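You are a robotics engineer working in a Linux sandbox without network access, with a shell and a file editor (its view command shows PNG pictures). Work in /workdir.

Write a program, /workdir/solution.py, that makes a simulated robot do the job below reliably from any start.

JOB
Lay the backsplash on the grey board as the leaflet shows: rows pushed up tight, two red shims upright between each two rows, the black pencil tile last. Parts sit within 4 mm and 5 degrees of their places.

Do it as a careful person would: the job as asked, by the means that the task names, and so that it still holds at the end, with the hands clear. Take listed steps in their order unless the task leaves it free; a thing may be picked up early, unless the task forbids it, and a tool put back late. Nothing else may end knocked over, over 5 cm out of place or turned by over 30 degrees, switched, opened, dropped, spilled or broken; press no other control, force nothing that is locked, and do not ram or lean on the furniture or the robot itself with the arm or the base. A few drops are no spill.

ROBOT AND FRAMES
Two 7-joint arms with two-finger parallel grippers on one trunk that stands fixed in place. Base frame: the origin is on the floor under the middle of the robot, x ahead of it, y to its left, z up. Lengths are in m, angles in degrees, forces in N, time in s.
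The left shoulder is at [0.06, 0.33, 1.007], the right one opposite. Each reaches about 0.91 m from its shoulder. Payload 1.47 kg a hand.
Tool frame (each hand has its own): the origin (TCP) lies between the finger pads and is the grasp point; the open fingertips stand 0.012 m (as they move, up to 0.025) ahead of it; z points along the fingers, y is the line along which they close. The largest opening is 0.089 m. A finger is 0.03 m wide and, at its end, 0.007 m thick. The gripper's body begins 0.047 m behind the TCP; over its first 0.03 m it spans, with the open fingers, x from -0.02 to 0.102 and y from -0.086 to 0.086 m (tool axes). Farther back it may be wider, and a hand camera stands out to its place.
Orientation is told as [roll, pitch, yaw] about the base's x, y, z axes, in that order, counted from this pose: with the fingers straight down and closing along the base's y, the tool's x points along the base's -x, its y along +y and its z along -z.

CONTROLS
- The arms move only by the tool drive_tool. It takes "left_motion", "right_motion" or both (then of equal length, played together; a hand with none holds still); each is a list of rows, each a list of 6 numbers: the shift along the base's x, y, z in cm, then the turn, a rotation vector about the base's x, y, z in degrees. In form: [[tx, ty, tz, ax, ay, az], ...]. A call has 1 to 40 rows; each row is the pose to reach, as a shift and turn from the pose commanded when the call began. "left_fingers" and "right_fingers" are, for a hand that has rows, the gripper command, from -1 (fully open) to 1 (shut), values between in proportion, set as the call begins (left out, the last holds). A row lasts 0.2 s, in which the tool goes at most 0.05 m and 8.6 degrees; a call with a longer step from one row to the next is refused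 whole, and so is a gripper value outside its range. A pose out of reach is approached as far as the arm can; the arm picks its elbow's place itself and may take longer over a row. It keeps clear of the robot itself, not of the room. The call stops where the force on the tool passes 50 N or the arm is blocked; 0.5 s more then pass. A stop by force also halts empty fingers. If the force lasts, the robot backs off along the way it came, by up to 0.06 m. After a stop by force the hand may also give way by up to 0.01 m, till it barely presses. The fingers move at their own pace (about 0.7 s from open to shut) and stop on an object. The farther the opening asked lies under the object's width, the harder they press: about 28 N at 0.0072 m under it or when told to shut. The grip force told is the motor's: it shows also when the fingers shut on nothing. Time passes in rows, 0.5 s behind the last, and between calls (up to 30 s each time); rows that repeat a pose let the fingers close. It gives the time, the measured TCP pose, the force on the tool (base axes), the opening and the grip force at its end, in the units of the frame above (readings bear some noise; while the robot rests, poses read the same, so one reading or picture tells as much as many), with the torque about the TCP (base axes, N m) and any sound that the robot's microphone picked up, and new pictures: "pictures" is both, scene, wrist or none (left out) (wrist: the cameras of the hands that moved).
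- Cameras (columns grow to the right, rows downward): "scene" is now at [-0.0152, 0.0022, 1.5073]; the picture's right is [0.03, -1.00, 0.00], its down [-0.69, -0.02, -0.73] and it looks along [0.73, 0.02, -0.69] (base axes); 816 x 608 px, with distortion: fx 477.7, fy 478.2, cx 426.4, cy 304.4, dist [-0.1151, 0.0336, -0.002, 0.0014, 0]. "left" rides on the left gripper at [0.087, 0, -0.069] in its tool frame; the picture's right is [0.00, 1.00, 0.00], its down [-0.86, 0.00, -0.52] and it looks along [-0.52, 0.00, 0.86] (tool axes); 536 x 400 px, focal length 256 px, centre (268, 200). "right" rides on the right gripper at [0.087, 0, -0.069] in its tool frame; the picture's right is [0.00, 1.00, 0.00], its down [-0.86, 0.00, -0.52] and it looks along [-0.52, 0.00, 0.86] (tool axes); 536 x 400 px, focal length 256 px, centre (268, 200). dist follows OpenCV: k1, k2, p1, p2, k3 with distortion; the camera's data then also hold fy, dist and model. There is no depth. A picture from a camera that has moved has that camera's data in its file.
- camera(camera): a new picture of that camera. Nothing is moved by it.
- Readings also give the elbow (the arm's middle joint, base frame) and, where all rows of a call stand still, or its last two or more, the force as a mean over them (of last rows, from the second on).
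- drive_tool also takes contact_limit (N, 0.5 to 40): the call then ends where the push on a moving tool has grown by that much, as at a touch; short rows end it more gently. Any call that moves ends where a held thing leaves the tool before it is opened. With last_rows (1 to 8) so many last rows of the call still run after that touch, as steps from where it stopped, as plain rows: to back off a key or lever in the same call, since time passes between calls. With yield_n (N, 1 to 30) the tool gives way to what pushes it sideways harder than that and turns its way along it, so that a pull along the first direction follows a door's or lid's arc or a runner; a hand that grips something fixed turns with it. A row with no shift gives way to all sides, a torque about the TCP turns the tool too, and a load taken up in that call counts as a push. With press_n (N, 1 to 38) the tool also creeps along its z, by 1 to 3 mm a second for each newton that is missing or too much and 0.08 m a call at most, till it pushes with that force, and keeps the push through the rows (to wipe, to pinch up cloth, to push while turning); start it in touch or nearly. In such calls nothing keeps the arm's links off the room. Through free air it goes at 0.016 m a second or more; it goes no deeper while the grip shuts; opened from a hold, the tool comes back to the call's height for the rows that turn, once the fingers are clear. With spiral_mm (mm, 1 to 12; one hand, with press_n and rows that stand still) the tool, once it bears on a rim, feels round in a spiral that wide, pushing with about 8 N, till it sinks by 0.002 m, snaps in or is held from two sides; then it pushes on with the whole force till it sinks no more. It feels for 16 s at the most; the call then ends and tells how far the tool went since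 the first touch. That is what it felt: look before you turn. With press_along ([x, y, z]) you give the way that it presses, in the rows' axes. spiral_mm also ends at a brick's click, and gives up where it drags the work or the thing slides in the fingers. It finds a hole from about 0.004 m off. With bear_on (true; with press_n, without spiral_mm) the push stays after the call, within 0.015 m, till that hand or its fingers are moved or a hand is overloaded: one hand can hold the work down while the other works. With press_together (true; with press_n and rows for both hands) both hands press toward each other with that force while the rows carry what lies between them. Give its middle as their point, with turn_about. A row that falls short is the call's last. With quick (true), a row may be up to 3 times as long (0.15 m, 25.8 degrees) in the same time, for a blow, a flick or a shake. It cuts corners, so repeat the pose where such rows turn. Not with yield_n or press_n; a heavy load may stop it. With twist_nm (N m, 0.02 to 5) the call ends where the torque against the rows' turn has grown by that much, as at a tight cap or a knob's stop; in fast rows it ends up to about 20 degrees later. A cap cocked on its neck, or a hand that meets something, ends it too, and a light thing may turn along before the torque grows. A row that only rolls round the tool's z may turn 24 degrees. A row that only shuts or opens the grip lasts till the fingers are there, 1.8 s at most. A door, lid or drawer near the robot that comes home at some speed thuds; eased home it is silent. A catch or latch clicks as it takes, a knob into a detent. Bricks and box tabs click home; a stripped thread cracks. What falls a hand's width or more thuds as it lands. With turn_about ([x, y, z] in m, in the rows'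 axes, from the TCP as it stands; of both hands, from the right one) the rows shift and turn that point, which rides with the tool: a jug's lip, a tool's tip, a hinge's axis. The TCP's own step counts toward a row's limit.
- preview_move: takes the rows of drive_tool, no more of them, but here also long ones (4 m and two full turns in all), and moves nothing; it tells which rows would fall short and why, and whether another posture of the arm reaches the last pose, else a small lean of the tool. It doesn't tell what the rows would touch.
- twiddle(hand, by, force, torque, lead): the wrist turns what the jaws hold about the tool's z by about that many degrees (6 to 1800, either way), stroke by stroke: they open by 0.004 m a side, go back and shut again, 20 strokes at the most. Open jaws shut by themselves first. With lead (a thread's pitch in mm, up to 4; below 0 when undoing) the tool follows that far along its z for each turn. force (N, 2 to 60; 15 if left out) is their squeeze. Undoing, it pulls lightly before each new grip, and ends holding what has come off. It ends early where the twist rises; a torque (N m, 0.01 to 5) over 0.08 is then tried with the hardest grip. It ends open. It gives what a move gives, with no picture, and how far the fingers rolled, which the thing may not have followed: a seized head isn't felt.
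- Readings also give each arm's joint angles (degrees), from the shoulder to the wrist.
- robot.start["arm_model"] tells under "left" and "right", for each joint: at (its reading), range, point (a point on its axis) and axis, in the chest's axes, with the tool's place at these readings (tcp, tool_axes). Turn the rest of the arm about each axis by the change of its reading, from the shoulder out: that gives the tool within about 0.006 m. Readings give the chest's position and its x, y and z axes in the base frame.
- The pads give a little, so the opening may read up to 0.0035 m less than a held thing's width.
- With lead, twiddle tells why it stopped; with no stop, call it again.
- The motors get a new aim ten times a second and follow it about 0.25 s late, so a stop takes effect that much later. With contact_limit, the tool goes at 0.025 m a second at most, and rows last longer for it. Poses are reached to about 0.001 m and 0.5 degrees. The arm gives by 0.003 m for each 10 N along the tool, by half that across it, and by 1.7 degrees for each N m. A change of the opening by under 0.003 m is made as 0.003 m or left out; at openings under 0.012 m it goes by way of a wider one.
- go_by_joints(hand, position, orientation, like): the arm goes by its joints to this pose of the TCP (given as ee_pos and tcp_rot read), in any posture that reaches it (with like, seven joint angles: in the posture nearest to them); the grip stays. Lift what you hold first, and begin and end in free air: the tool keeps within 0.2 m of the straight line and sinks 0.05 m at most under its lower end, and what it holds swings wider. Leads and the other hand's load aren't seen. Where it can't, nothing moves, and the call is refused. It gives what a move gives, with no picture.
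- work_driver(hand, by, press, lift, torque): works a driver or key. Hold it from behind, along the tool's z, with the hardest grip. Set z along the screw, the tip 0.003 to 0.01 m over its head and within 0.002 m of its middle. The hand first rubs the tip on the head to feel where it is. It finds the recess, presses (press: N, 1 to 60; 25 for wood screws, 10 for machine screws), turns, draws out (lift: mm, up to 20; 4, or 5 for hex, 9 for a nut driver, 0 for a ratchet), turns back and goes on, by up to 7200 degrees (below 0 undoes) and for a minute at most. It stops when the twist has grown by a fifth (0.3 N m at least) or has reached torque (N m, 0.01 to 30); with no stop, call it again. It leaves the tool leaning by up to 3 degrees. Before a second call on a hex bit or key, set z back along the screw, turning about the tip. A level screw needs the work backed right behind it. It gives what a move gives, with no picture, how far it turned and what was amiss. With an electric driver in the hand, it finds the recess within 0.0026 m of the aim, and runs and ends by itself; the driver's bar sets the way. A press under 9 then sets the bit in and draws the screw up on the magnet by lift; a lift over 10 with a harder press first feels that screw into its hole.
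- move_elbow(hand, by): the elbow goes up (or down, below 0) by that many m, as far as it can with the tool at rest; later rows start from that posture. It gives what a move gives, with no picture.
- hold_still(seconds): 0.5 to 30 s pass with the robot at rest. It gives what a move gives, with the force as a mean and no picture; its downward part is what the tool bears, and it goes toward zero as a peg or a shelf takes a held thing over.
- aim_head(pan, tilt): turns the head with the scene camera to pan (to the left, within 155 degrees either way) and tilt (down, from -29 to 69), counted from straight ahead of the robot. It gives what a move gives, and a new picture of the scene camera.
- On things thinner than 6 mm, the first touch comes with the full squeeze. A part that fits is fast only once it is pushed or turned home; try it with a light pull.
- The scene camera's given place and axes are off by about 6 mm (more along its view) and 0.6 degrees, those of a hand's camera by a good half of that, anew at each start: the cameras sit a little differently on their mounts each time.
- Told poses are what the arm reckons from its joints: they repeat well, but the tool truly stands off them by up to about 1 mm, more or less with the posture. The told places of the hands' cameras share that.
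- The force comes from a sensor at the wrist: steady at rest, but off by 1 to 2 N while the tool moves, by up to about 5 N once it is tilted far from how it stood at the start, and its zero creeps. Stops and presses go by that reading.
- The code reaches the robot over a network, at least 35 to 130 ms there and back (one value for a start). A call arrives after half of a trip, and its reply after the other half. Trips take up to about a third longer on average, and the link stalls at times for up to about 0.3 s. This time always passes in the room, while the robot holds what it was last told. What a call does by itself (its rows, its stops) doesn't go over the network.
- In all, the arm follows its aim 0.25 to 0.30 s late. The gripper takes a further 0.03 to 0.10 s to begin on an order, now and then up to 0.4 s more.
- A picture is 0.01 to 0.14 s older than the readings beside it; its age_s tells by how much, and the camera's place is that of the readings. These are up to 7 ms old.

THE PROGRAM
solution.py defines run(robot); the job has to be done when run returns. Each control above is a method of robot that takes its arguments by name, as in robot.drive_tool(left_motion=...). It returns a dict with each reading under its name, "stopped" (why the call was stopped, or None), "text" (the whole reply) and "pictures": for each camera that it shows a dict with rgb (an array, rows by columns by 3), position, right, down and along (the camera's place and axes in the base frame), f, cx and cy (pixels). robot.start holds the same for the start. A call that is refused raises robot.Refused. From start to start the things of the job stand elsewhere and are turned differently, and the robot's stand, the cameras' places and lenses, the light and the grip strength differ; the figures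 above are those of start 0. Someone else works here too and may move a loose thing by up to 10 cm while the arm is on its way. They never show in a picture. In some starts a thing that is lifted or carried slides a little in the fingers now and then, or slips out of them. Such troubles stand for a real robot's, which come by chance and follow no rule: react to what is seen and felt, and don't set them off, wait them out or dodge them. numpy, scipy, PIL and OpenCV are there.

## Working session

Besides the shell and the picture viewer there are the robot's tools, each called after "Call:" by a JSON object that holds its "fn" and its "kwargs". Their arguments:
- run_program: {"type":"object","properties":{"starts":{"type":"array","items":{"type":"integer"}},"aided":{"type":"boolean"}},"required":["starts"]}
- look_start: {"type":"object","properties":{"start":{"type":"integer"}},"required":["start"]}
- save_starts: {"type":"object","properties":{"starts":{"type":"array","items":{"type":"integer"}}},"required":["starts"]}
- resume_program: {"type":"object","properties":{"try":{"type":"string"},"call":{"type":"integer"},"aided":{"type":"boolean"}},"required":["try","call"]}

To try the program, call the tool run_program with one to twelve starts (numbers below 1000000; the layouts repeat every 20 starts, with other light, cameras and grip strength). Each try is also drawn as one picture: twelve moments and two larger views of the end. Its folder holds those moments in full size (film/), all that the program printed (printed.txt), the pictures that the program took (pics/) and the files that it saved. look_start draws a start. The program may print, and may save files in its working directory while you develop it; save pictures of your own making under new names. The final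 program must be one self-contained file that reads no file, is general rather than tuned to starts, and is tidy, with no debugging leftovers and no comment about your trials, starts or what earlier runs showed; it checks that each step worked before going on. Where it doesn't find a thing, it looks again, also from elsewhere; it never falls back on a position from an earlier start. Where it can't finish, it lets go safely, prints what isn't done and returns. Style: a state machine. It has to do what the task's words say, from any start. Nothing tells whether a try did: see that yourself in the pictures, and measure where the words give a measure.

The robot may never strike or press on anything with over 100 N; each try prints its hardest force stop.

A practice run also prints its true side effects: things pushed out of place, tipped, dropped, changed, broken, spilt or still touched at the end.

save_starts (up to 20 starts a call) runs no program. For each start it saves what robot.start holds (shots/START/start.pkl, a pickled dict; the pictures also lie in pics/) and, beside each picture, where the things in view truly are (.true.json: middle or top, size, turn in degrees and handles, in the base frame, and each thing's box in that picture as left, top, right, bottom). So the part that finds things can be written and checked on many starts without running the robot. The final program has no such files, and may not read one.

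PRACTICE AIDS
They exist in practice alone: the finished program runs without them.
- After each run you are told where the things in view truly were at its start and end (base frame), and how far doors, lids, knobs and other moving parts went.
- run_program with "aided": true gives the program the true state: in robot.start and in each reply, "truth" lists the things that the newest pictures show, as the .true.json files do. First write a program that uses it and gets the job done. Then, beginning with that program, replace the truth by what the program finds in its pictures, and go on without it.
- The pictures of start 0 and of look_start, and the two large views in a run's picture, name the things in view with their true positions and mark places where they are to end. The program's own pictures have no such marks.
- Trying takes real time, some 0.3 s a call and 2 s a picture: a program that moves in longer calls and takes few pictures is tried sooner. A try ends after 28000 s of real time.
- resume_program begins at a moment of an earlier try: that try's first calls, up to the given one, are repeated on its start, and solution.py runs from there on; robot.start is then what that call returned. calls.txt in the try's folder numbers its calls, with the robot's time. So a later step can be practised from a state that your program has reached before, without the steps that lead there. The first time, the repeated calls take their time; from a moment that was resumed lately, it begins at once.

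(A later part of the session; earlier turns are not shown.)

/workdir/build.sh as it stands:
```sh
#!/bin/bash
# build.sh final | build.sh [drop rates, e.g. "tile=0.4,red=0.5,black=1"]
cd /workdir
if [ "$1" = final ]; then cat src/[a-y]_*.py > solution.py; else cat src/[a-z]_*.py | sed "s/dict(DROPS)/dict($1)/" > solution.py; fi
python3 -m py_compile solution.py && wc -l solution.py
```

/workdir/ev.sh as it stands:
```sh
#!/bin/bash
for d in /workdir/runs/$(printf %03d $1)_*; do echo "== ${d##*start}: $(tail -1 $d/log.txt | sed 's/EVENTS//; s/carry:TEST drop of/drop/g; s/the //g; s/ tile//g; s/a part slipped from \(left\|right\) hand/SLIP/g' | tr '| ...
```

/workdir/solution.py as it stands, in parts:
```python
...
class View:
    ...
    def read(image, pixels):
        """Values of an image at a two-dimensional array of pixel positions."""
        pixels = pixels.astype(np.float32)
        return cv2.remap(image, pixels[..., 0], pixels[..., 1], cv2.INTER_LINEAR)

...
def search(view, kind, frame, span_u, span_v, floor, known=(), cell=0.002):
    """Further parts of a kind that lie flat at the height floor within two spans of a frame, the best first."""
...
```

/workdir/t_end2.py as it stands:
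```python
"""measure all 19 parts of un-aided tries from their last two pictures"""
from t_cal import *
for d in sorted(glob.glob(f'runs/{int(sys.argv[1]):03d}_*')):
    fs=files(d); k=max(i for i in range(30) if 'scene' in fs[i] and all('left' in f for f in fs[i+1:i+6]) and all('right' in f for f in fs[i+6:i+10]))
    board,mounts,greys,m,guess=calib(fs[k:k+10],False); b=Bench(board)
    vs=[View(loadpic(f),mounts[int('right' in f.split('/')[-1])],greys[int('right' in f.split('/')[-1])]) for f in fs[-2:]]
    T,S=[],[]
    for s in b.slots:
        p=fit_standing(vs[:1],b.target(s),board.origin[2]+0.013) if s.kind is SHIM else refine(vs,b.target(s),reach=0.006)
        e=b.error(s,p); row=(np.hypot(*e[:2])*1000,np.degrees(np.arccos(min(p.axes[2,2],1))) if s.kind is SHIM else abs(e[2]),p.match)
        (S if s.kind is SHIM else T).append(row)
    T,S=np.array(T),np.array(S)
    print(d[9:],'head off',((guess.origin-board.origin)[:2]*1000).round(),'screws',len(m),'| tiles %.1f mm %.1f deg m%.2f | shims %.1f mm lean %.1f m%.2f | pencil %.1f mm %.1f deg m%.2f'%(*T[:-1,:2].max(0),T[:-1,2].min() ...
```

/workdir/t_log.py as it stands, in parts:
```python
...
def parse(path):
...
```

```bash
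cd /workdir && sed -n 440,880p src/e_job.py
```

```text
        return self.easiest(poses, [self.arm])[1]

    def approach(self):
        """Look at the chosen part from close by, for it may have been moved since it was last seen."""
        bench, arm, part = self.bench, self.plan.arm, self.part
        self.take(arm)
        if part.kind is SHIM:
            view = self.hover(self.facing(part), 0.056, look=True)
        else:
            view = self.hover(self.plan.pose, min(part.kind.size[1] + 0.03, WIDEST), look=True)
        if part.kind in (SHIM, EDGEWISE_SHIM):
            seen = self.fit_upper_edges([view], part, 0.008)
        else:
            seen = fit_lengthwise([view], part) if part.kind is PENCIL else refine([view], part)
        if seen.match < min(0.75 * part.match, 0.7) or not seen.match:
            seen = part
            if not bench.confirmed(part):
                raise Setback(f"the {part.kind.name} is not where it was")
        bench.loose.remove(part)
        for index, other in enumerate(bench.loose):
            if other.kind in TILES and other.distance(seen.origin) < 0.1:
                near = refine([view], other, (0.003, 0.003, 0, 0, 0, 2), 0.004)
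                bench.loose[index] = near if near.match > 0.85 else other
        bench.loose.append(seen)
        self.part, self.plan = seen, self.best_grip(seen, self.slot)
        if not self.plan or self.plan.arm is not arm:
            return State.CHOOSE
        return State.GRIP if self.plan.room >= LEAST_ROOM or part.kind is SHIM else State.FREE

    def free(self):
        """Draw a part that lies too close to its neighbours to where the fingers fit beside it."""
        bench, part, options = self.bench, self.part, []
        least = min(bench.clearance(part.footprint, part).min() - 0.001, 0.003)
        nearest = min(bench.board.inward(part.origin)[0], 0.0)
        bench.loose.remove(part)
        for angle in np.arange(0, 360, 15):
            for length in np.arange(0.008, 0.065, 0.007):
                moved = replace(part, origin=part.origin + spin(part.yaw + angle)[:, 0] * length)
                if bench.clearance(moved.footprint).min() < least or bench.board.inward(moved.origin)[0] < nearest:
                    break
                room = max(room for _, room in self.grips(moved, self.slot))
                options.append((min(room, LEAST_ROOM + 0.005) - length / 20, room, moved))
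        _, room, moved = max(options, key=lambda option: option[0], default=(0, 0, None))
        if room < LEAST_ROOM or bench.stuck(part):
            bench.loose.append(part)
            return self.make_room()
        bench.drawn_from.append(part.origin)
        self.drag(part, moved.origin - part.origin)
        bench.loose.append(moved)
        self.part, self.plan = moved, self.best_grip(moved, self.slot)
        return State.APPROACH if self.plan else State.CHOOSE

    def make_room(self):
        """Clear away the nearest loose part beside one that is hemmed in; failing that, try the grip as it is."""
        footprint = self.part.footprint
        for other in sorted(self.bench.loose, key=lambda other: other.distance(footprint).min()):
            if other is not self.part and other.distance(footprint).min() < AMPLE_ROOM + 0.007:
                plan = self.roomy_grip(other)
                if plan:
                    self.slot, self.part, self.plan = None, other, plan
                    return State.APPROACH
        return State.GRIP

    def drag(self, part, shift):
        """Press the fingertips lightly on a part's top, where they have room, and draw it along."""
        opening, poses = max(part.half[1] / 2, 0.007), []
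        span = opening + 2 * FINGER_THICKNESS
        sole = lattice(np.linspace(-0.5, 0.5, 7) * FINGER_WIDTH, np.linspace(-0.5, 0.5, 5) * span)
        spots = [Frame(part.outward(part.half * (a, b, 1)), spin(self.arm.handy(wrap(part.yaw, 90) + turn)))
                 for a, b, turn in product((0, -0.5, 0.5), (0, -0.5, 0.5), (0, 90))]
        spot = max(spots, key=lambda spot: min(0.002, *(self.bench.clearance(spot.outward(sole) + way).min()
                                                        for way in (0, shift))))
        for tilt in self.tilts(part):
            pose = pose_at(np.zeros(3), spot.yaw, tilt)
            corner = frame_of(pose).outward((-FINGER_WIDTH / 2 * (tilt > 0), 0, fingertip(opening)))
            poses.append(shifted(pose, spot.origin - corner))
        arm, pose = self.easiest(poses, self.arms)
        self.take(arm)
        self.hover(pose, opening)
        arm.glide(raised(pose, 0.015))
        if not arm.feel(raised(pose, -0.008), step=0.0015) or arm.pose[2] > pose[2] + 0.006:
            raise Setback(f"the {part.kind.name} was not felt")
        goal = shifted(arm.pose, shift * (1 + 0.001 / np.linalg.norm(shift)))
        arm.creep(arm.pose, goal, goal, step=0.0015, press_n=5, press_along=[0, 0, -1])
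        arm.glide(raised(arm.pose, 0.015))

    def grip(self):
        plan, part = self.plan, self.part
        self.bench.failed_grips.append(plan.tips)
        opening = part.kind.size[1] + max(plan.room, LEAST_ROOM) - FINGER_THICKNESS
        self.close_on(part, plan.pose, opening, plan.tips.axes[:, 2])
        self.bench.failed_grips.pop()
        return State.CARRY if self.slot else State.PARK

    def close_on(self, part, pose, opening, normal=UP):
        """Feel the open fingers down beside a part and shut them; beside a flat shim they go right to the floor."""
        arm = self.arm
        rise = max(thing.top for thing in self.bench.things if thing.distance(pose[:3]) < 0.055) - part.top
        above = shifted(pose, normal * (part.kind.depth + max(rise, 0) + 0.004))
        arm.glide(at_height(above, max(arm.pose[2], above[2])), above, opening=opening)
        deepest, step = (shifted(pose, -0.005 * normal), 0.001) if part.kind.size[2] == JOINT else (pose, 0.0025)
        touched = arm.feel(deepest, deepest, step=step, limit=4.0)
        if touched and (arm.pose - pose)[:3] @ normal > 0.4 * part.kind.depth:
            raise Setback(f"the fingers met something beside the {part.kind.name}")
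        arm.set_fingers(0.0)
        if not arm.holds(part.kind.size[1]):
            raise Setback(f"the fingers missed the {part.kind.name}")
        self.held = Part(arm.tool.inward(part.origin) * (1, 0, 1), arm.tool.axes.T @ part.axes, part.kind)
        self.bench.loose.remove(part)

    # -- laying it

    @property
    def held_tilt(self):
        """The tilt of the hand at which the held part is level."""
        return np.degrees(np.arctan2(self.held.axes[0, 2], -self.held.axes[2, 2]))

    def pose_for(self, origin, pitch=0.0, heading=None):
        """The pose that brings the held part's middle to a point, pitched so far, and by default along the rows."""
        heading = self.bench.board.yaw - 90 * self.arm.sign if heading is None else heading
        pose = pose_at(np.zeros(3), heading, self.held_tilt + pitch)
        return shifted(pose, origin - frame_of(pose).outward(self.held.origin))

    def bring(self, *waypoints):
        """Lift the held part and carry it along some waypoints."""
        arm = self.arm
        z = max(waypoints[-1][2], arm.pose[2] + 0.04)
        arm.glide(*(at_height(pose, z) for pose in (arm.pose, *waypoints)))
        self.assure_hold()

    def assure_hold(self):
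        if not self.arm.holds(self.held.kind.size[1]):
            raise Setback(f"the {self.held.kind.name} has left the fingers")

    def let_go(self):
        self.arm.set_fingers(0.026 if self.held.kind is SHIM else self.arm.opening + 0.0045)
        self.held = None

    def carry(self):
        """Carry the part round the laid rows to above its slot."""
        slot, board = self.slot, self.bench.board
        above = self.pose_for(self.bench.target(slot, slot.slack).origin + CARRY_HEIGHT * UP)
        (u, v, _), far = board.inward(self.arm.pose[:3]), board.inward(above[:3])[0]
        if slot.kind is PENCIL:
            v = np.sign(v) * max(abs(v), PENCIL.size[0] / 2 + BOARD.size[1] / 2 + BATTEN_WIDTH)
        corner = pose_at(board.outward((far, v, 0)), *above[3:])
        self.bring(*([corner] if slot.kind is PENCIL or slot.row and far > u + 0.03 else []), above)
        return State.SET_DOWN

    def set_down(self):
        """Lower the part between its neighbours until it rests on the board, and let go of it."""
        slot = self.slot
        target = self.bench.target(slot, slot.slack)
        pose = self.thread_pencil(target.origin) if slot.kind is PENCIL else self.enter(target.origin)
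        if not self.arm.feel(raised(pose, 0.002), raised(pose, -0.008)):
            raise Setback(f"the {slot.kind.name} did not come to rest")
        self.let_go()
        self.bench.place(slot, target)
        self.searches = min(self.searches, SEARCHES_ALLOWED - 1)          # the part may have hidden a lost one
        return State.INSPECT

    def enter(self, origin):
        """Bring a tile or a shim to just above the board, shifting it a little wherever it meets a neighbour.

        A touch lower than the battens' tops is the board itself, met early by a part that has slid in the fingers.
        """
        arm, slot, axes = self.arm, self.slot, self.bench.board.axes
        low, high = self.bench.lane(slot)
        entry, pose = (self.pose_for(origin + axes[:, 1] * (np.clip(slot.v, low + margin, high - margin) - slot.v))
                       for margin in np.minimum((0.004, 0.0008), (high - low) / 2))
        arm.glide(at_height(entry, arm.pose[2]))
        for nudge in SHIM_NUDGES if slot.kind is SHIM else TILE_NUDGES:
            start = raised(shifted(entry, axes[:, :2] @ nudge), 0.003)
            arm.glide(at_height(arm.pose, start[2] + 0.016), raised(start, 0.016))
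            if arm.feel(start, step=0.0015):
                if arm.pose[2] > entry[2] + BATTEN_HEIGHT - 0.0015:
                    continue
                start = at_height(start, arm.pose[2] + 0.0015)
                arm.creep(start)
            if not np.allclose(entry, pose) and arm.feel(start + pose - entry):
                return raised(arm.pose + (entry - pose) * 0.3, -0.003)
            return raised(start + pose - entry, -0.003)
        raise Setback(f"the {slot.kind.name} does not go into its place")

    def thread_pencil(self, origin):
        """The pencil tile just fits: dip one end, feel for the board and the batten with it, then level the tile."""
        arm, way, lever = self.arm, self.bench.board.axes[:, 1] * -self.arm.sign, PENCIL.size[0] / 2
        dip, sag = 5.0, 0.0

        def dipped(pitch, shift, height):
            rise = np.sin(np.radians(pitch)) * lever
            return self.pose_for(origin + way * shift + (rise + height) * UP, sag - pitch)

        for start in (-0.012, -0.035):
            arm.glide(at_height(arm.pose, dipped(dip, start, 0.025)[2]), dipped(dip, start, 0.025))
            if not arm.feel(dipped(dip, start, -0.02), step=0.0015):
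                raise Setback("the pencil tile did not find the board")
            height = arm.pose[2] - dipped(dip, start, 0.0)[2]
            arm.creep(dipped(dip, start, height + 0.003))
            if arm.feel(dipped(dip, start + 0.035, height + 0.003), limit=2.5):
                shift = (arm.pose - dipped(dip, 0.0, 0.0))[:3] @ way - 0.0006
                sag = np.degrees(height / lever)
                arm.creep(dipped(dip + sag, shift, 0.003))
                arm.feel(dipped(0, shift, 0.003), step=0.001)
                return dipped(0, shift, 0.0)
        raise Setback("the pencil tile did not find the batten")

    def inspect(self):
        """Rise from the part and see where it has come to lie."""
        arm, slot = self.arm, self.slot
        view = arm.glide(raised(arm.pose, 0.012), raised(arm.pose, 0.045 if slot.kind is SHIM else 0.06), look=True)
        if slot.kind is SHIM:
            views = [view, self.hover(self.facing(slot.part), 0.056, look=True)]
            seen = fit_standing(views, slot.part, self.bench.board.origin[2] + 0.014)
        else:
            seen = refine([view], slot.part)
        if seen.match < 0.55:
            slot.fill(None)
            raise Setback(f"the {slot} is not where it was put")
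        slot.part = seen
        return State.CHOOSE

    def shift(self):
        """Draw a laid tile to its place."""
        bench, slot = self.bench, self.slot
        shift = -bench.board.axes[:, :2] @ bench.residue(slot)[:2]
        self.drag(slot.part, shift)
        bench.place(slot, replace(slot.part, origin=slot.part.origin + shift))
        return State.INSPECT

    def centre(self):
        """Bring a standing shim to its place along the joint by closing the fingers loosely on its edges."""
        bench, slot = self.bench, self.slot
        shim, goal = bench.target(slot, 0, bench.error(slot)[1]), bench.target(slot)
        self.take(min(self.arms, key=lambda arm: np.linalg.norm(arm.shoulder - shim.origin)))
        arm, start = self.arm, self.facing(shim)
        self.hover(start, 0.04)
        if arm.feel(start, step=0.003):
            raise Setback(f"the fingers met the {slot}")
        arm.set_fingers(SHIM.size[0] + 0.001)
        arm.feel(*[shifted(start, goal.origin - shim.origin)] * 2, limit=12.0)
        arm.set_fingers(0.04)
        bench.place(slot, goal)
        return State.INSPECT

    # -- pushing a row up tight

    def pusher(self, slot):
        """The arm, its pose at the touch with the part in its place, and the opening for the push."""
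        board, poses = self.bench.board, []
        opening = min(slot.kind.size[0] - 0.024, 0.07)
        for tilt in TILTS:
            sine, cosine = np.sin(np.radians(tilt)), np.cos(np.radians(tilt))
            lead = FINGER_WIDTH / 2 * cosine + (0.0055 / cosine - fingertip(opening)) * sine
            u = slot.u + slot.kind.size[1] / 2 + lead + slot.slack + 0.005
            poses.append(pose_at(board.outward((u, slot.v, 0.003 + hang(opening, tilt))), board.yaw, tilt))
        arm, start = self.easiest(poses, self.arms)
        return arm, shifted(start, -board.axes[:, 0] * (slot.slack + 0.005)), opening

    def push(self):
        """Push a part toward the near batten with the edges of both fingers, which also squares it."""
        bench, slot = self.bench, self.slot
        way, aim, (u, v, yaw) = bench.board.axes[:, 0], bench.aim(slot), bench.error(slot)
        arm, pose, opening = self.pusher(slot)
        self.take(arm)
        for margin in (0.005, 0.018, 0.031):
            start = shifted(pose, way * (max(u, 0) + margin + 0.0007 * abs(yaw)))
            self.hover(start, opening)
            arm.glide(raised(start, slot.kind.size[2] + 0.008))
            if not arm.feel(start, step=0.003, limit=4.0):
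                break
        else:
            raise Setback(f"the fingers met something behind the {slot}")
        force = 5.0 + 2 * slot.corrections
        if slot.backed and not aim:
            arm.feel(*[shifted(pose, -0.001 * force * way)] * 2, step=0.0007, limit=force)
        else:
            arm.feel(*[shifted(pose, aim * way)] * 3, step=0.0007, limit=force)
        slot.fill(bench.target(slot, max((arm.tool.origin - pose[:3]) @ way, 0), v), aim)
        if slot.kind is PENCIL:
            bench.line_up()
        arm.glide(start, raised(start, CARRY_HEIGHT))
        return State.CHOOSE

    def check(self):
        """Measure all that is laid, in two pictures from above; the first one shows the faces of the shims."""
        bench, board = self.bench, self.bench.board
        poses = [pose_at(board.outward((u, 0.0, 0.13)), board.yaw, tilt) for u, tilt in ((0.15, 0), (0.01, 15))]
        self.take(self.arm if self.strain(self.arm, *poses) < 3 else self.easiest(poses[:1], self.arms)[0])
        views = [self.arm.glide(pose, opening=0.0, look=True) for pose in poses]
        for slot in bench.slots:
            if slot.part:
                if slot.kind is SHIM:
                    guess = bench.target(slot, 0, bench.error(slot)[1])
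                    seen = fit_standing(views[:1], guess, board.origin[2] + 0.013)
                else:
                    seen = refine(views, slot.part, reach=0.008 if self.disturbed else 0.004)
                slot.part, slot.checked = seen if seen.match > 0.45 else None, True
        self.disturbed = False
        return State.CHOOSE

    # -- putting right a part that has strayed

    def park(self):
        """Put the held part down on a free spot of the table; a shim that is on its side or head is let topple."""
        arm, kind, bench = self.arm, self.held.kind, self.bench
        upend, unsteady = kind in TO_UPEND, kind not in (*TILES, *TO_UPEND, SHIM)
        outward = bench.board.yaw + 90 * arm.sign * upend
        heading = outward if not upend or kind is FLAT_SHIM and self.held.axes[0, 0] > 0 else outward - 180 * arm.sign
        self.slot = None
        for spot in bench.free_spots(kind, outward, arm.sign, (0.28, 0.46) if upend else (0.22, 0.57)):
            pose = self.pose_for(spot.origin, unsteady * (30.0 if self.held_tilt < 15 else -30.0), heading)
            if self.strain(arm, pose, self.pinching(spot) if upend else pose) < np.inf:
                break
        else:
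            raise Setback(f"there is no free spot for the {kind.name}")
        self.bring(raised(pose, CARRY_HEIGHT + BOARD.size[2]))
        self.put_down(pose)
        self.let_go()
        arm.glide(raised(arm.pose, 0.04))
        self.part = spot
        if unsteady:
            return State.SEEK
        bench.loose.append(spot)
        if kind is FLAT_SHIM:
            return State.CHOOSE if bench.vacancy(spot.origin) is None else State.STAND_UP
        return State.TURN_OVER if upend else State.CHOOSE

    def put_down(self, pose):
        """Lower the held part from above a pose until it touches."""
        self.arm.glide(raised(pose, 0.025))
        if not self.arm.feel(raised(pose, -0.015), step=0.0015):
            raise Setback(f"the {self.held.kind.name} did not come to rest")

    @staticmethod
    def pinching(part):
        """The pose in which the fingers' corners hold a flat part by one end, the hand leaning to that side."""
        axes = part.axes @ frame_of(pose_at(UP, 180, -25)).axes
        end = part.outward((0.0035 - part.half[0], 0, part.half[2] - part.kind.depth))
        return pose_of(Frame(end - axes @ (FINGER_WIDTH / 2, 0, fingertip(part.kind.size[1])), axes))

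    def pinch(self):
        """Take the parked part by one end; a quarter turn of the hand then has it upright."""
        pose, opening = self.pinching(self.part), self.part.kind.size[1] + 0.012
        self.hover(pose, opening)
        self.close_on(self.part, pose, opening)

    def swing_up(self, pose):
        """Lift the pinched part and bend the wrist back, so that the part hangs upright above a pose."""
        above = raised(pose, 0.1)
        self.arm.glide(at_height(self.arm.pose, above[2] + 0.04))
        self.arm.go(above, WRIST_BACK)
        self.assure_hold()

    def leave_upright(self):
        arm, self.held = self.arm, None
        arm.set_fingers(arm.opening + 0.02)
        arm.glide(raised(arm.pose, 0.1))
        arm.rest()

    def stand_up(self):
        """Swing a flat shim upright and feel it into a rack's narrow groove; it is then searched for anew."""
        arm, board = self.arm, self.bench.board
        place = Frame(self.bench.vacancy(self.part.origin), board.axes)
        arm.rest()
        view = self.hover(pose_at(place.outward((-0.044, 0, 0.03)), board.yaw, 28), WIDEST, look=True)
        shim = self.bench.standing_shim(find_groove(view, place))
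        self.pinch()
        seated = self.pose_for(shim.origin, 90, board.yaw)
        self.swing_up(seated)
        for nudge in GROOVE_NUDGES:
            above = raised(shifted(seated, board.axes[:, 0] * nudge), RACK[2] - RACK_FLOOR + 0.004)
            arm.glide(at_height(arm.pose, max(arm.pose[2], above[2])), above)
            arm.feel(above, at_height(above, seated[2] + 0.001), limit=2.5)
            if arm.pose[2] < seated[2] + 0.005:
                self.leave_upright()
                return State.SEEK
        raise Setback("the shim does not go into the rack")

    def turn_over(self):
        """Stand an upturned tile on its end and push it over onto its back; it is then searched for anew."""
        arm, kind, heading = self.arm, self.part.kind, self.bench.board.yaw
        arm.rest()
        self.pinch()
        for spot in self.bench.free_spots(kind, heading, arm.sign, (0.22, 0.47)):
            foot = spot.outward(spot.half * (1, 0, -1))
            pose = self.pose_for(foot + spot.half[0] * UP, 90, heading)
            beyond = pose_at(foot + spot.axes @ (0.032, 0, kind.size[0] - 0.008 + hang(0, 0)), heading)
            if self.strain(arm, pose, beyond) < np.inf:
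                break
        else:
            raise Setback(f"there is no room to turn the {kind.name}")
        self.swing_up(pose)
        self.put_down(pose)
        self.leave_upright()
        self.hover(beyond, 0.0)
        arm.glide(beyond)
        arm.feel(shifted(beyond, -0.04 * spot.axes[:, 0]), step=0.003, limit=4.0)
        return State.SEEK

    # -- trouble and the end

    def recover(self):
        """Put down what the hand still holds and draw back; the part in work has to be found anew."""
        arm, bench = self.arm, self.bench
        if self.held and arm.holds(self.held.kind.size[1]):
            if self.slot:
                self.take(arm)
                return State.PARK
            arm.feel(at_height(arm.pose, bench.table), step=0.003)
        self.held = None
        if arm:
            if arm.reading("gripper_force") > 5:
                arm.set_fingers(arm.opening + 0.005)
            arm.glide(at_height(arm.pose, max(arm.pose[2], 0.85)))
        if self.head_mount is None:
            return State.FIND_BOARD if self.setbacks < len(HEAD_POSES) else State.FINISH
        bench.loose = [part for part in bench.loose if part is not self.part]
        self.disturbed, self.searches = any(slot.part for slot in bench.slots), 0
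        was_shim = self.part and self.part.kind.colour == "red" and bench.rack_beside(self.part.origin)
        return State.READ_RACK if was_shim else State.CHOOSE

    def finish(self):
        """Tell what isn't done, going by the last measurements, and take the hands away."""
        faults = ["the board is empty"]
        if self.bench:
            faults = [f"the {slot} is missing" for slot in self.bench.slots if not slot.part]
            faults += [f"the {slot} is off its place" for slot in self.bench.slots
                       if slot.part and not self.bench.in_place(slot)]
        print("Not done: " + "; ".join(faults) + "." if faults else "The backsplash is laid.")
        for arm in self.arms:
            arm.rest()
        return State.DONE


def run(robot):
    Job(robot).run()
```

```bash
cd /workdir && ./build.sh "tile=0.15,red=0.4,black=1"
```

```text
2001 solution.py
```

Call:
{"fn": "run_program", "kwargs": {"starts": [44,48,49,51], "aided": true}}

```text
start 44: the program ran to its end; ended at 1095 s after 450 calls; force stops 0; side effects: none; picture: runs/042_start44/film.png
truly, at the start (base frame, m): white tile middle [0.351, 0.124, 0.745], turned -2.0 degrees; green tile middle [0.347, -0.367, 0.745], turned -21.0 degrees; blue half tile middle [0.47, -0.372, 0.745], turned 5.0 degrees; green half tile middle [0.446, 0.294, 0.745], turned 20.0 degrees; white tile middle [0.499, 0.203, 0.745], turned 2.0 degrees; white tile middle [0.328, 0.315, 0.745], turned -16.0 degrees; tile shim middle [0.615, 0.262, 0.764], turned -90.0 degrees; tile shim middle [0.615, -0.318, 0.764], turned -90.0 degrees; blue tile middle [0.519, -0.504, 0.745], turned 2.0 degrees; white tile middle [0.34, 0.21, 0.745], turned -3.0 degrees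; green half tile middle [0.545, -0.422, 0.745], turned -17.0 degrees; tile shim middle [0.615, 0.2, 0.764], turned -90.0 degrees; tile shim middle [0.615, -0.38, 0.764], turned -90.0 degrees; white half tile middle [0.526, 0.282, 0.745], turned 6.0 degrees; blue tile middle [0.372, -0.474, 0.745], turned -8.0 degrees; white tile middle [0.517, 0.095, 0.745], turned 2.0 degrees
truly, at the end (base frame, m): white tile middle [0.345, -0.009, 0.756], turned -90.0 degrees; green tile middle [0.345, -0.117, 0.756], turned 90.0 degrees; blue half tile middle [0.345, -0.2, 0.756], turned 90.0 degrees; green half tile middle [0.399, 0.02, 0.756], turned -90.0 degrees; white tile middle [0.399, -0.173, 0.756], turned -90.0 degrees; white tile middle [0.455, -0.118, 0.756], turned -90.0 degrees; tile shim middle [0.481, 0.02, 0.771], turned -90.0 degrees; tile shim middle [0.372, -0.2, 0.771], turned -90.0 degrees; blue tile middle [0.507, -0.061, 0.756], turned 90.0 degrees; white tile middle [0.399, -0.062, 0.756], turned -90.0 degrees; green half tile middle [0.453, -0.201, 0.756], turned 90.0 degrees; tile shim middle [0.426, 0.021, 0.771], turned -90.0 degrees; tile shim middle [0.426, -0.2, 0.771], turned -90.0 degrees; white half tile middle [0.508, 0.019, 0.756], turned -90.0 degrees; blue tile middle [0.453, -0.008, 0.756], turned 90.0 degrees; white tile middle [0.508, -0.173, 0.756], turned -90.0 degrees
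The backsplash is laid.
calls 450 t 1094.8 setbacks 4

start 48: the program ran to its end; ended at 1721 s after 690 calls; force stops 0; side effects: none; picture: runs/042_start48/film.png
truly, at the start (base frame, m): white tile middle [0.356, 0.266, 0.745], turned 4.0 degrees; green tile middle [0.358, -0.247, 0.745], turned 5.0 degrees; blue half tile middle [0.46, -0.24, 0.745], turned 0.0 degrees; green half tile middle [0.465, 0.449, 0.745], turned 21.0 degrees; white tile middle [0.481, 0.353, 0.745], turned -1.0 degrees; white tile middle [0.348, 0.483, 0.745], turned -9.0 degrees; tile shim middle [0.615, 0.412, 0.764], turned -90.0 degrees; tile shim middle [0.615, -0.168, 0.764], turned -90.0 degrees; blue tile middle [0.515, -0.321, 0.745], turned 17.0 degrees; white tile middle [0.337, 0.363, 0.745], turned 15.0 degrees; green half tile middle [0.55, -0.236, 0.745], turned 1.0 degrees; tile shim middle [0.615, 0.35, 0.764], turned -90.0 degrees; tile shim middle [0.615, -0.23, 0.764], turned -90.0 degrees; white half tile middle [0.547, 0.459, 0.745], turned -11.0 degrees; blue tile middle [0.353, -0.341, 0.745], turned -30.0 degrees; white tile middle [0.515, 0.258, 0.745], turned 0.0 degrees
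truly, at the end (base frame, m): white tile middle [0.508, -0.022, 0.756], turned 90.0 degrees; green tile middle [0.345, 0.033, 0.756], turned 90.0 degrees; blue half tile middle [0.345, -0.05, 0.756], turned 90.0 degrees; green half tile middle [0.399, 0.17, 0.756], turned -90.0 degrees; white tile middle [0.345, 0.143, 0.756], turned -90.0 degrees; white tile middle [0.4, 0.087, 0.756], turned -90.0 degrees; tile shim middle [0.481, 0.17, 0.771], turned -90.0 degrees; tile shim middle [0.372, -0.049, 0.771], turned -90.0 degrees; blue tile middle [0.453, 0.142, 0.756], turned 90.0 degrees; white tile middle [0.399, -0.023, 0.756], turned -90.0 degrees; green half tile middle [0.453, -0.05, 0.756], turned 0.0 degrees; tile shim middle [0.426, 0.17, 0.771], turned -90.0 degrees; tile shim middle [0.426, -0.049, 0.771], turned 90.0 degrees; white half tile middle [0.508, 0.17, 0.756], turned -90.0 degrees; blue tile middle [0.507, 0.088, 0.756], turned 90.0 degrees; white tile middle [0.454, 0.032, 0.756], turned -90.0 degrees
The backsplash is laid.
calls 690 t 1721.0 setbacks 9

start 49: the program ran to its end; ended at 1422 s after 555 calls; force stops 0; side effects: none; picture: runs/042_start49/film.png
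truly, at the start (base frame, m): white tile middle [0.359, 0.226, 0.745], turned -11.0 degrees; green tile middle [0.359, -0.273, 0.745], turned 6.0 degrees; blue half tile middle [0.463, -0.268, 0.745], turned 15.0 degrees; green half tile middle [0.461, 0.433, 0.745], turned -17.0 degrees; white tile middle [0.527, 0.321, 0.745], turned 0.0 degrees; white tile middle [0.355, 0.4, 0.745], turned 17.0 degrees; tile shim middle [0.615, 0.362, 0.764], turned -90.0 degrees; tile shim middle [0.615, -0.218, 0.764], turned -90.0 degrees; blue tile middle [0.518, -0.397, 0.745], turned 8.0 degrees; white tile middle [0.341, 0.316, 0.745], turned 0.0 degrees; green half tile middle [0.548, -0.281, 0.745], turned 2.0 degrees; tile shim middle [0.615, 0.3, 0.764], turned -90.0 degrees; tile shim middle [0.615, -0.28, 0.764], turned -90.0 degrees; white half tile middle [0.545, 0.418, 0.745], turned 7.0 degrees; blue tile middle [0.357, -0.368, 0.745], turned -20.0 degrees; white tile middle [0.505, 0.23, 0.745], turned -7.0 degrees
truly, at the end (base frame, m): white tile middle [0.345, 0.091, 0.756], turned -90.0 degrees; green tile middle [0.345, -0.019, 0.756], turned 90.0 degrees; blue half tile middle [0.345, -0.101, 0.756], turned 90.0 degrees; green half tile middle [0.399, 0.12, 0.756], turned -180.0 degrees; white tile middle [0.455, -0.018, 0.756], turned -89.0 degrees; white tile middle [0.508, -0.072, 0.756], turned -90.0 degrees; tile shim middle [0.481, 0.119, 0.771], turned -90.0 degrees; tile shim middle [0.372, -0.101, 0.771], turned -90.0 degrees; blue tile middle [0.453, 0.093, 0.756], turned 90.0 degrees; white tile middle [0.4, 0.038, 0.756], turned -90.0 degrees; green half tile middle [0.453, -0.101, 0.756], turned 90.0 degrees; tile shim middle [0.426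, 0.119, 0.771], turned -90.0 degrees; tile shim middle [0.426, -0.101, 0.771], turned 90.0 degrees; white half tile middle [0.508, 0.12, 0.756], turned -90.0 degrees; blue tile middle [0.507, 0.038, 0.756], turned 90.0 degrees; white tile middle [0.399, -0.073, 0.756], turned -90.0 degrees
The backsplash is laid.
calls 555 t 1422.2 setbacks 8

start 51: the program ran to its end; ended at 1413 s after 555 calls; force stops 0; side effects: none; picture: runs/042_start51/film.png
truly, at the start (base frame, m): white tile middle [0.445, 0.315, 0.745], turned 3.0 degrees; green tile middle [0.443, -0.15, 0.745], turned -24.0 degrees; blue half tile middle [0.561, -0.214, 0.745], turned 3.0 degrees; green half tile middle [0.556, 0.507, 0.745], turned -8.0 degrees; white tile middle [0.589, 0.399, 0.745], turned 1.0 degrees; white tile middle [0.456, 0.53, 0.745], turned -7.0 degrees; tile shim middle [0.715, -0.118, 0.764], turned -90.0 degrees; blue tile middle [0.591, -0.3, 0.745], turned 0.0 degrees; white tile middle [0.458, 0.419, 0.745], turned 19.0 degrees; green half tile middle [0.574, -0.138, 0.745], turned 30.0 degrees; tile shim middle [0.715, 0.4, 0.764], turned -90.0 degrees; tile shim middle [0.715, -0.18, 0.764], turned -90.0 degrees; white half tile middle [0.646, 0.494, 0.745], turned 20.0 degrees; blue tile middle [0.437, -0.295, 0.745], turned 13.0 degrees; white tile middle [0.608, 0.315, 0.745], turned 20.0 degrees; tile shim middle [0.715, 0.338, 0.764], turned -90.0 degrees
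truly, at the end (base frame, m): white tile middle [0.445, 0.192, 0.756], turned -90.0 degrees; green tile middle [0.445, 0.083, 0.756], turned 90.0 degrees; blue half tile middle [0.445, 0.001, 0.756], turned 90.0 degrees; green half tile middle [0.499, 0.22, 0.756], turned -90.0 degrees; white tile middle [0.499, 0.027, 0.756], turned -90.0 degrees; white tile middle [0.608, 0.028, 0.756], turned -90.0 degrees; tile shim middle [0.581, 0.22, 0.771], turned -90.0 degrees; tile shim middle [0.472, 0.0, 0.771], turned -90.0 degrees; blue tile middle [0.554, 0.193, 0.756], turned 90.0 degrees; white tile middle [0.554, 0.083, 0.756], turned -90.0 degrees; green half tile middle [0.553, 0.001, 0.756], turned 90.0 degrees; tile shim middle [0.526, 0.219, 0.771], turned -90.0 degrees; tile shim middle [0.526, 0.0, 0.771], turned -90.0 degrees; white half tile middle [0.608, 0.22, 0.756], turned -90.0 degrees; blue tile middle [0.607, 0.138, 0.756], turned 90.0 degrees; white tile middle [0.499, 0.137, 0.756], turned -91.0 degrees
The backsplash is laid.
calls 555 t 1413.1 setbacks 8
```

```bash
cd /workdir && ./ev.sh 042 | cut -c1-400; python3 t_end2.py 042; ./build.sh final && awk 'length>120' solution.py | head; python3 -m pyflakes solution.py 2>&1 | head; python3 - <<'EOF'
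import ast,re,collections
src=open('/workdir/solution.py').read()
tree=ast.parse(src)
names=collections.Counter(re.findall(r'[A-Za-z_][A-Za-z_0-9]*',src))
defs=[n.name for n in ast.walk(tree) if isinstance(n,(ast.FunctionDef,ast.ClassDef))]
for n in ast.walk(tree):
    if isinstance(n,ast.Name) and isinstance(n.ctx,ast.Store): defs.append(n.id)
print(sorted({d for d in defs if names[d]==1}))
print([l for l in src.splitlines() if re.search(r'open\(|start \d|trial|debug|TODO|run \d',l)])
EOF
rm -rf old/src_043; cp -r src old/src_043; cp solution.py final_043.py
```

```text
== 54:  80:SHIFT|119:SHIFT|167:drop shim|183:PARK|201:STAND_UP|251:drop green half|266:PARK|355:drop white half|383:drop white|399:PARK|419:SHIFT|466:drop shim|482:PARK|501:STAND_UP|536:SHIFT|550:FREE|557:drop pencil|
== 55:  85:drop green half|117:inspect:white of row 2 at -82 mm is not where it was put|133:PARK|141:drop white|156:PARK|187:SHIFT|223:drop shim|238:PARK|257:STAND_UP|399:FREE|406:drop white|421:PARK|442:SHIFT|471:drop shim|(morePARK )| 522:STAND_UP|552:drop shim|581:STAND_UP|619:drop pencil|635:PARK|
== 56:  129:drop shim|163:drop shim|180:PARK|194:STAND_UP|230:grip:fingers missed blue|270:SHIFT|277:drop white|293:PARK|300:SHIFT|317:SHIFT|335:drop shim|351:PARK|366:PARK|382:STAND_UP|436:drop white half|462:drop white|(morePARK )| 540:drop shim|573:STAND_UP|
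== 57:  54:drop green|67:SHIFT|127:drop white|140:SHIFT|213:drop blue|228:PARK|235:SHIFT|256:drop green half|271:PARK|290:SHIFT|(moreSHIFT )| 384:grip:fingers missed white half|512:FREE|519:drop pencil|534:PARK|
== 58:  51:SHIFT|87:SHIFT|101:SHIFT|127:SHIFT|(moreSHIFT )| 175:drop shim|190:PARK|214:STAND_UP|282:drop green half|297:PARK|346:drop shim|363:PARK|384:STAND_UP|473:FREE|516:drop shim|532:PARK|559:STAND_UP|638:SHIFT|
== 59:  38:SHIFT|57:SHIFT|63:SHIFT|82:SHIFT|(moreSHIFT )| 143:drop white|158:PARK|213:carry:SLIP|229:drop shim|244:CENTRE|307:carry:SLIP|414:FREE|434:drop blue|449:PARK|521:drop pencil|536:PARK|551:CENTRE|
start44 head off [-10.   4.] screws 36 | tiles 2.7 mm 0.6 deg m0.71 | shims 1.0 mm lean 2.5 m0.95 | pencil 0.8 mm 0.1 deg m0.92
start48 head off [ 3. -5.] screws 36 | tiles 2.6 mm 0.8 deg m0.69 | shims 1.5 mm lean 2.4 m0.83 | pencil 0.5 mm 0.0 deg m0.88
start49 head off [15. 10.] screws 36 | tiles 3.7 mm 0.8 deg m0.71 | shims 1.7 mm lean 1.2 m1.00 | pencil 2.1 mm 0.3 deg m0.83
start51 head off [15. -2.] screws 36 | tiles 3.1 mm 1.2 deg m0.69 | shims 1.9 mm lean 0.9 m1.00 | pencil 1.3 mm 0.1 deg m0.82
1845 solution.py
python3.13: No module named pyflakes
['__str__', 'approach', 'calibrate', 'centre', 'choose', 'find_board', 'finish', 'inspect', 'park', 'read_rack', 'recover', 'seek', 'set_down', 'sight_board', 'stand_up', 'survey', 'turn_over']
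[]
```

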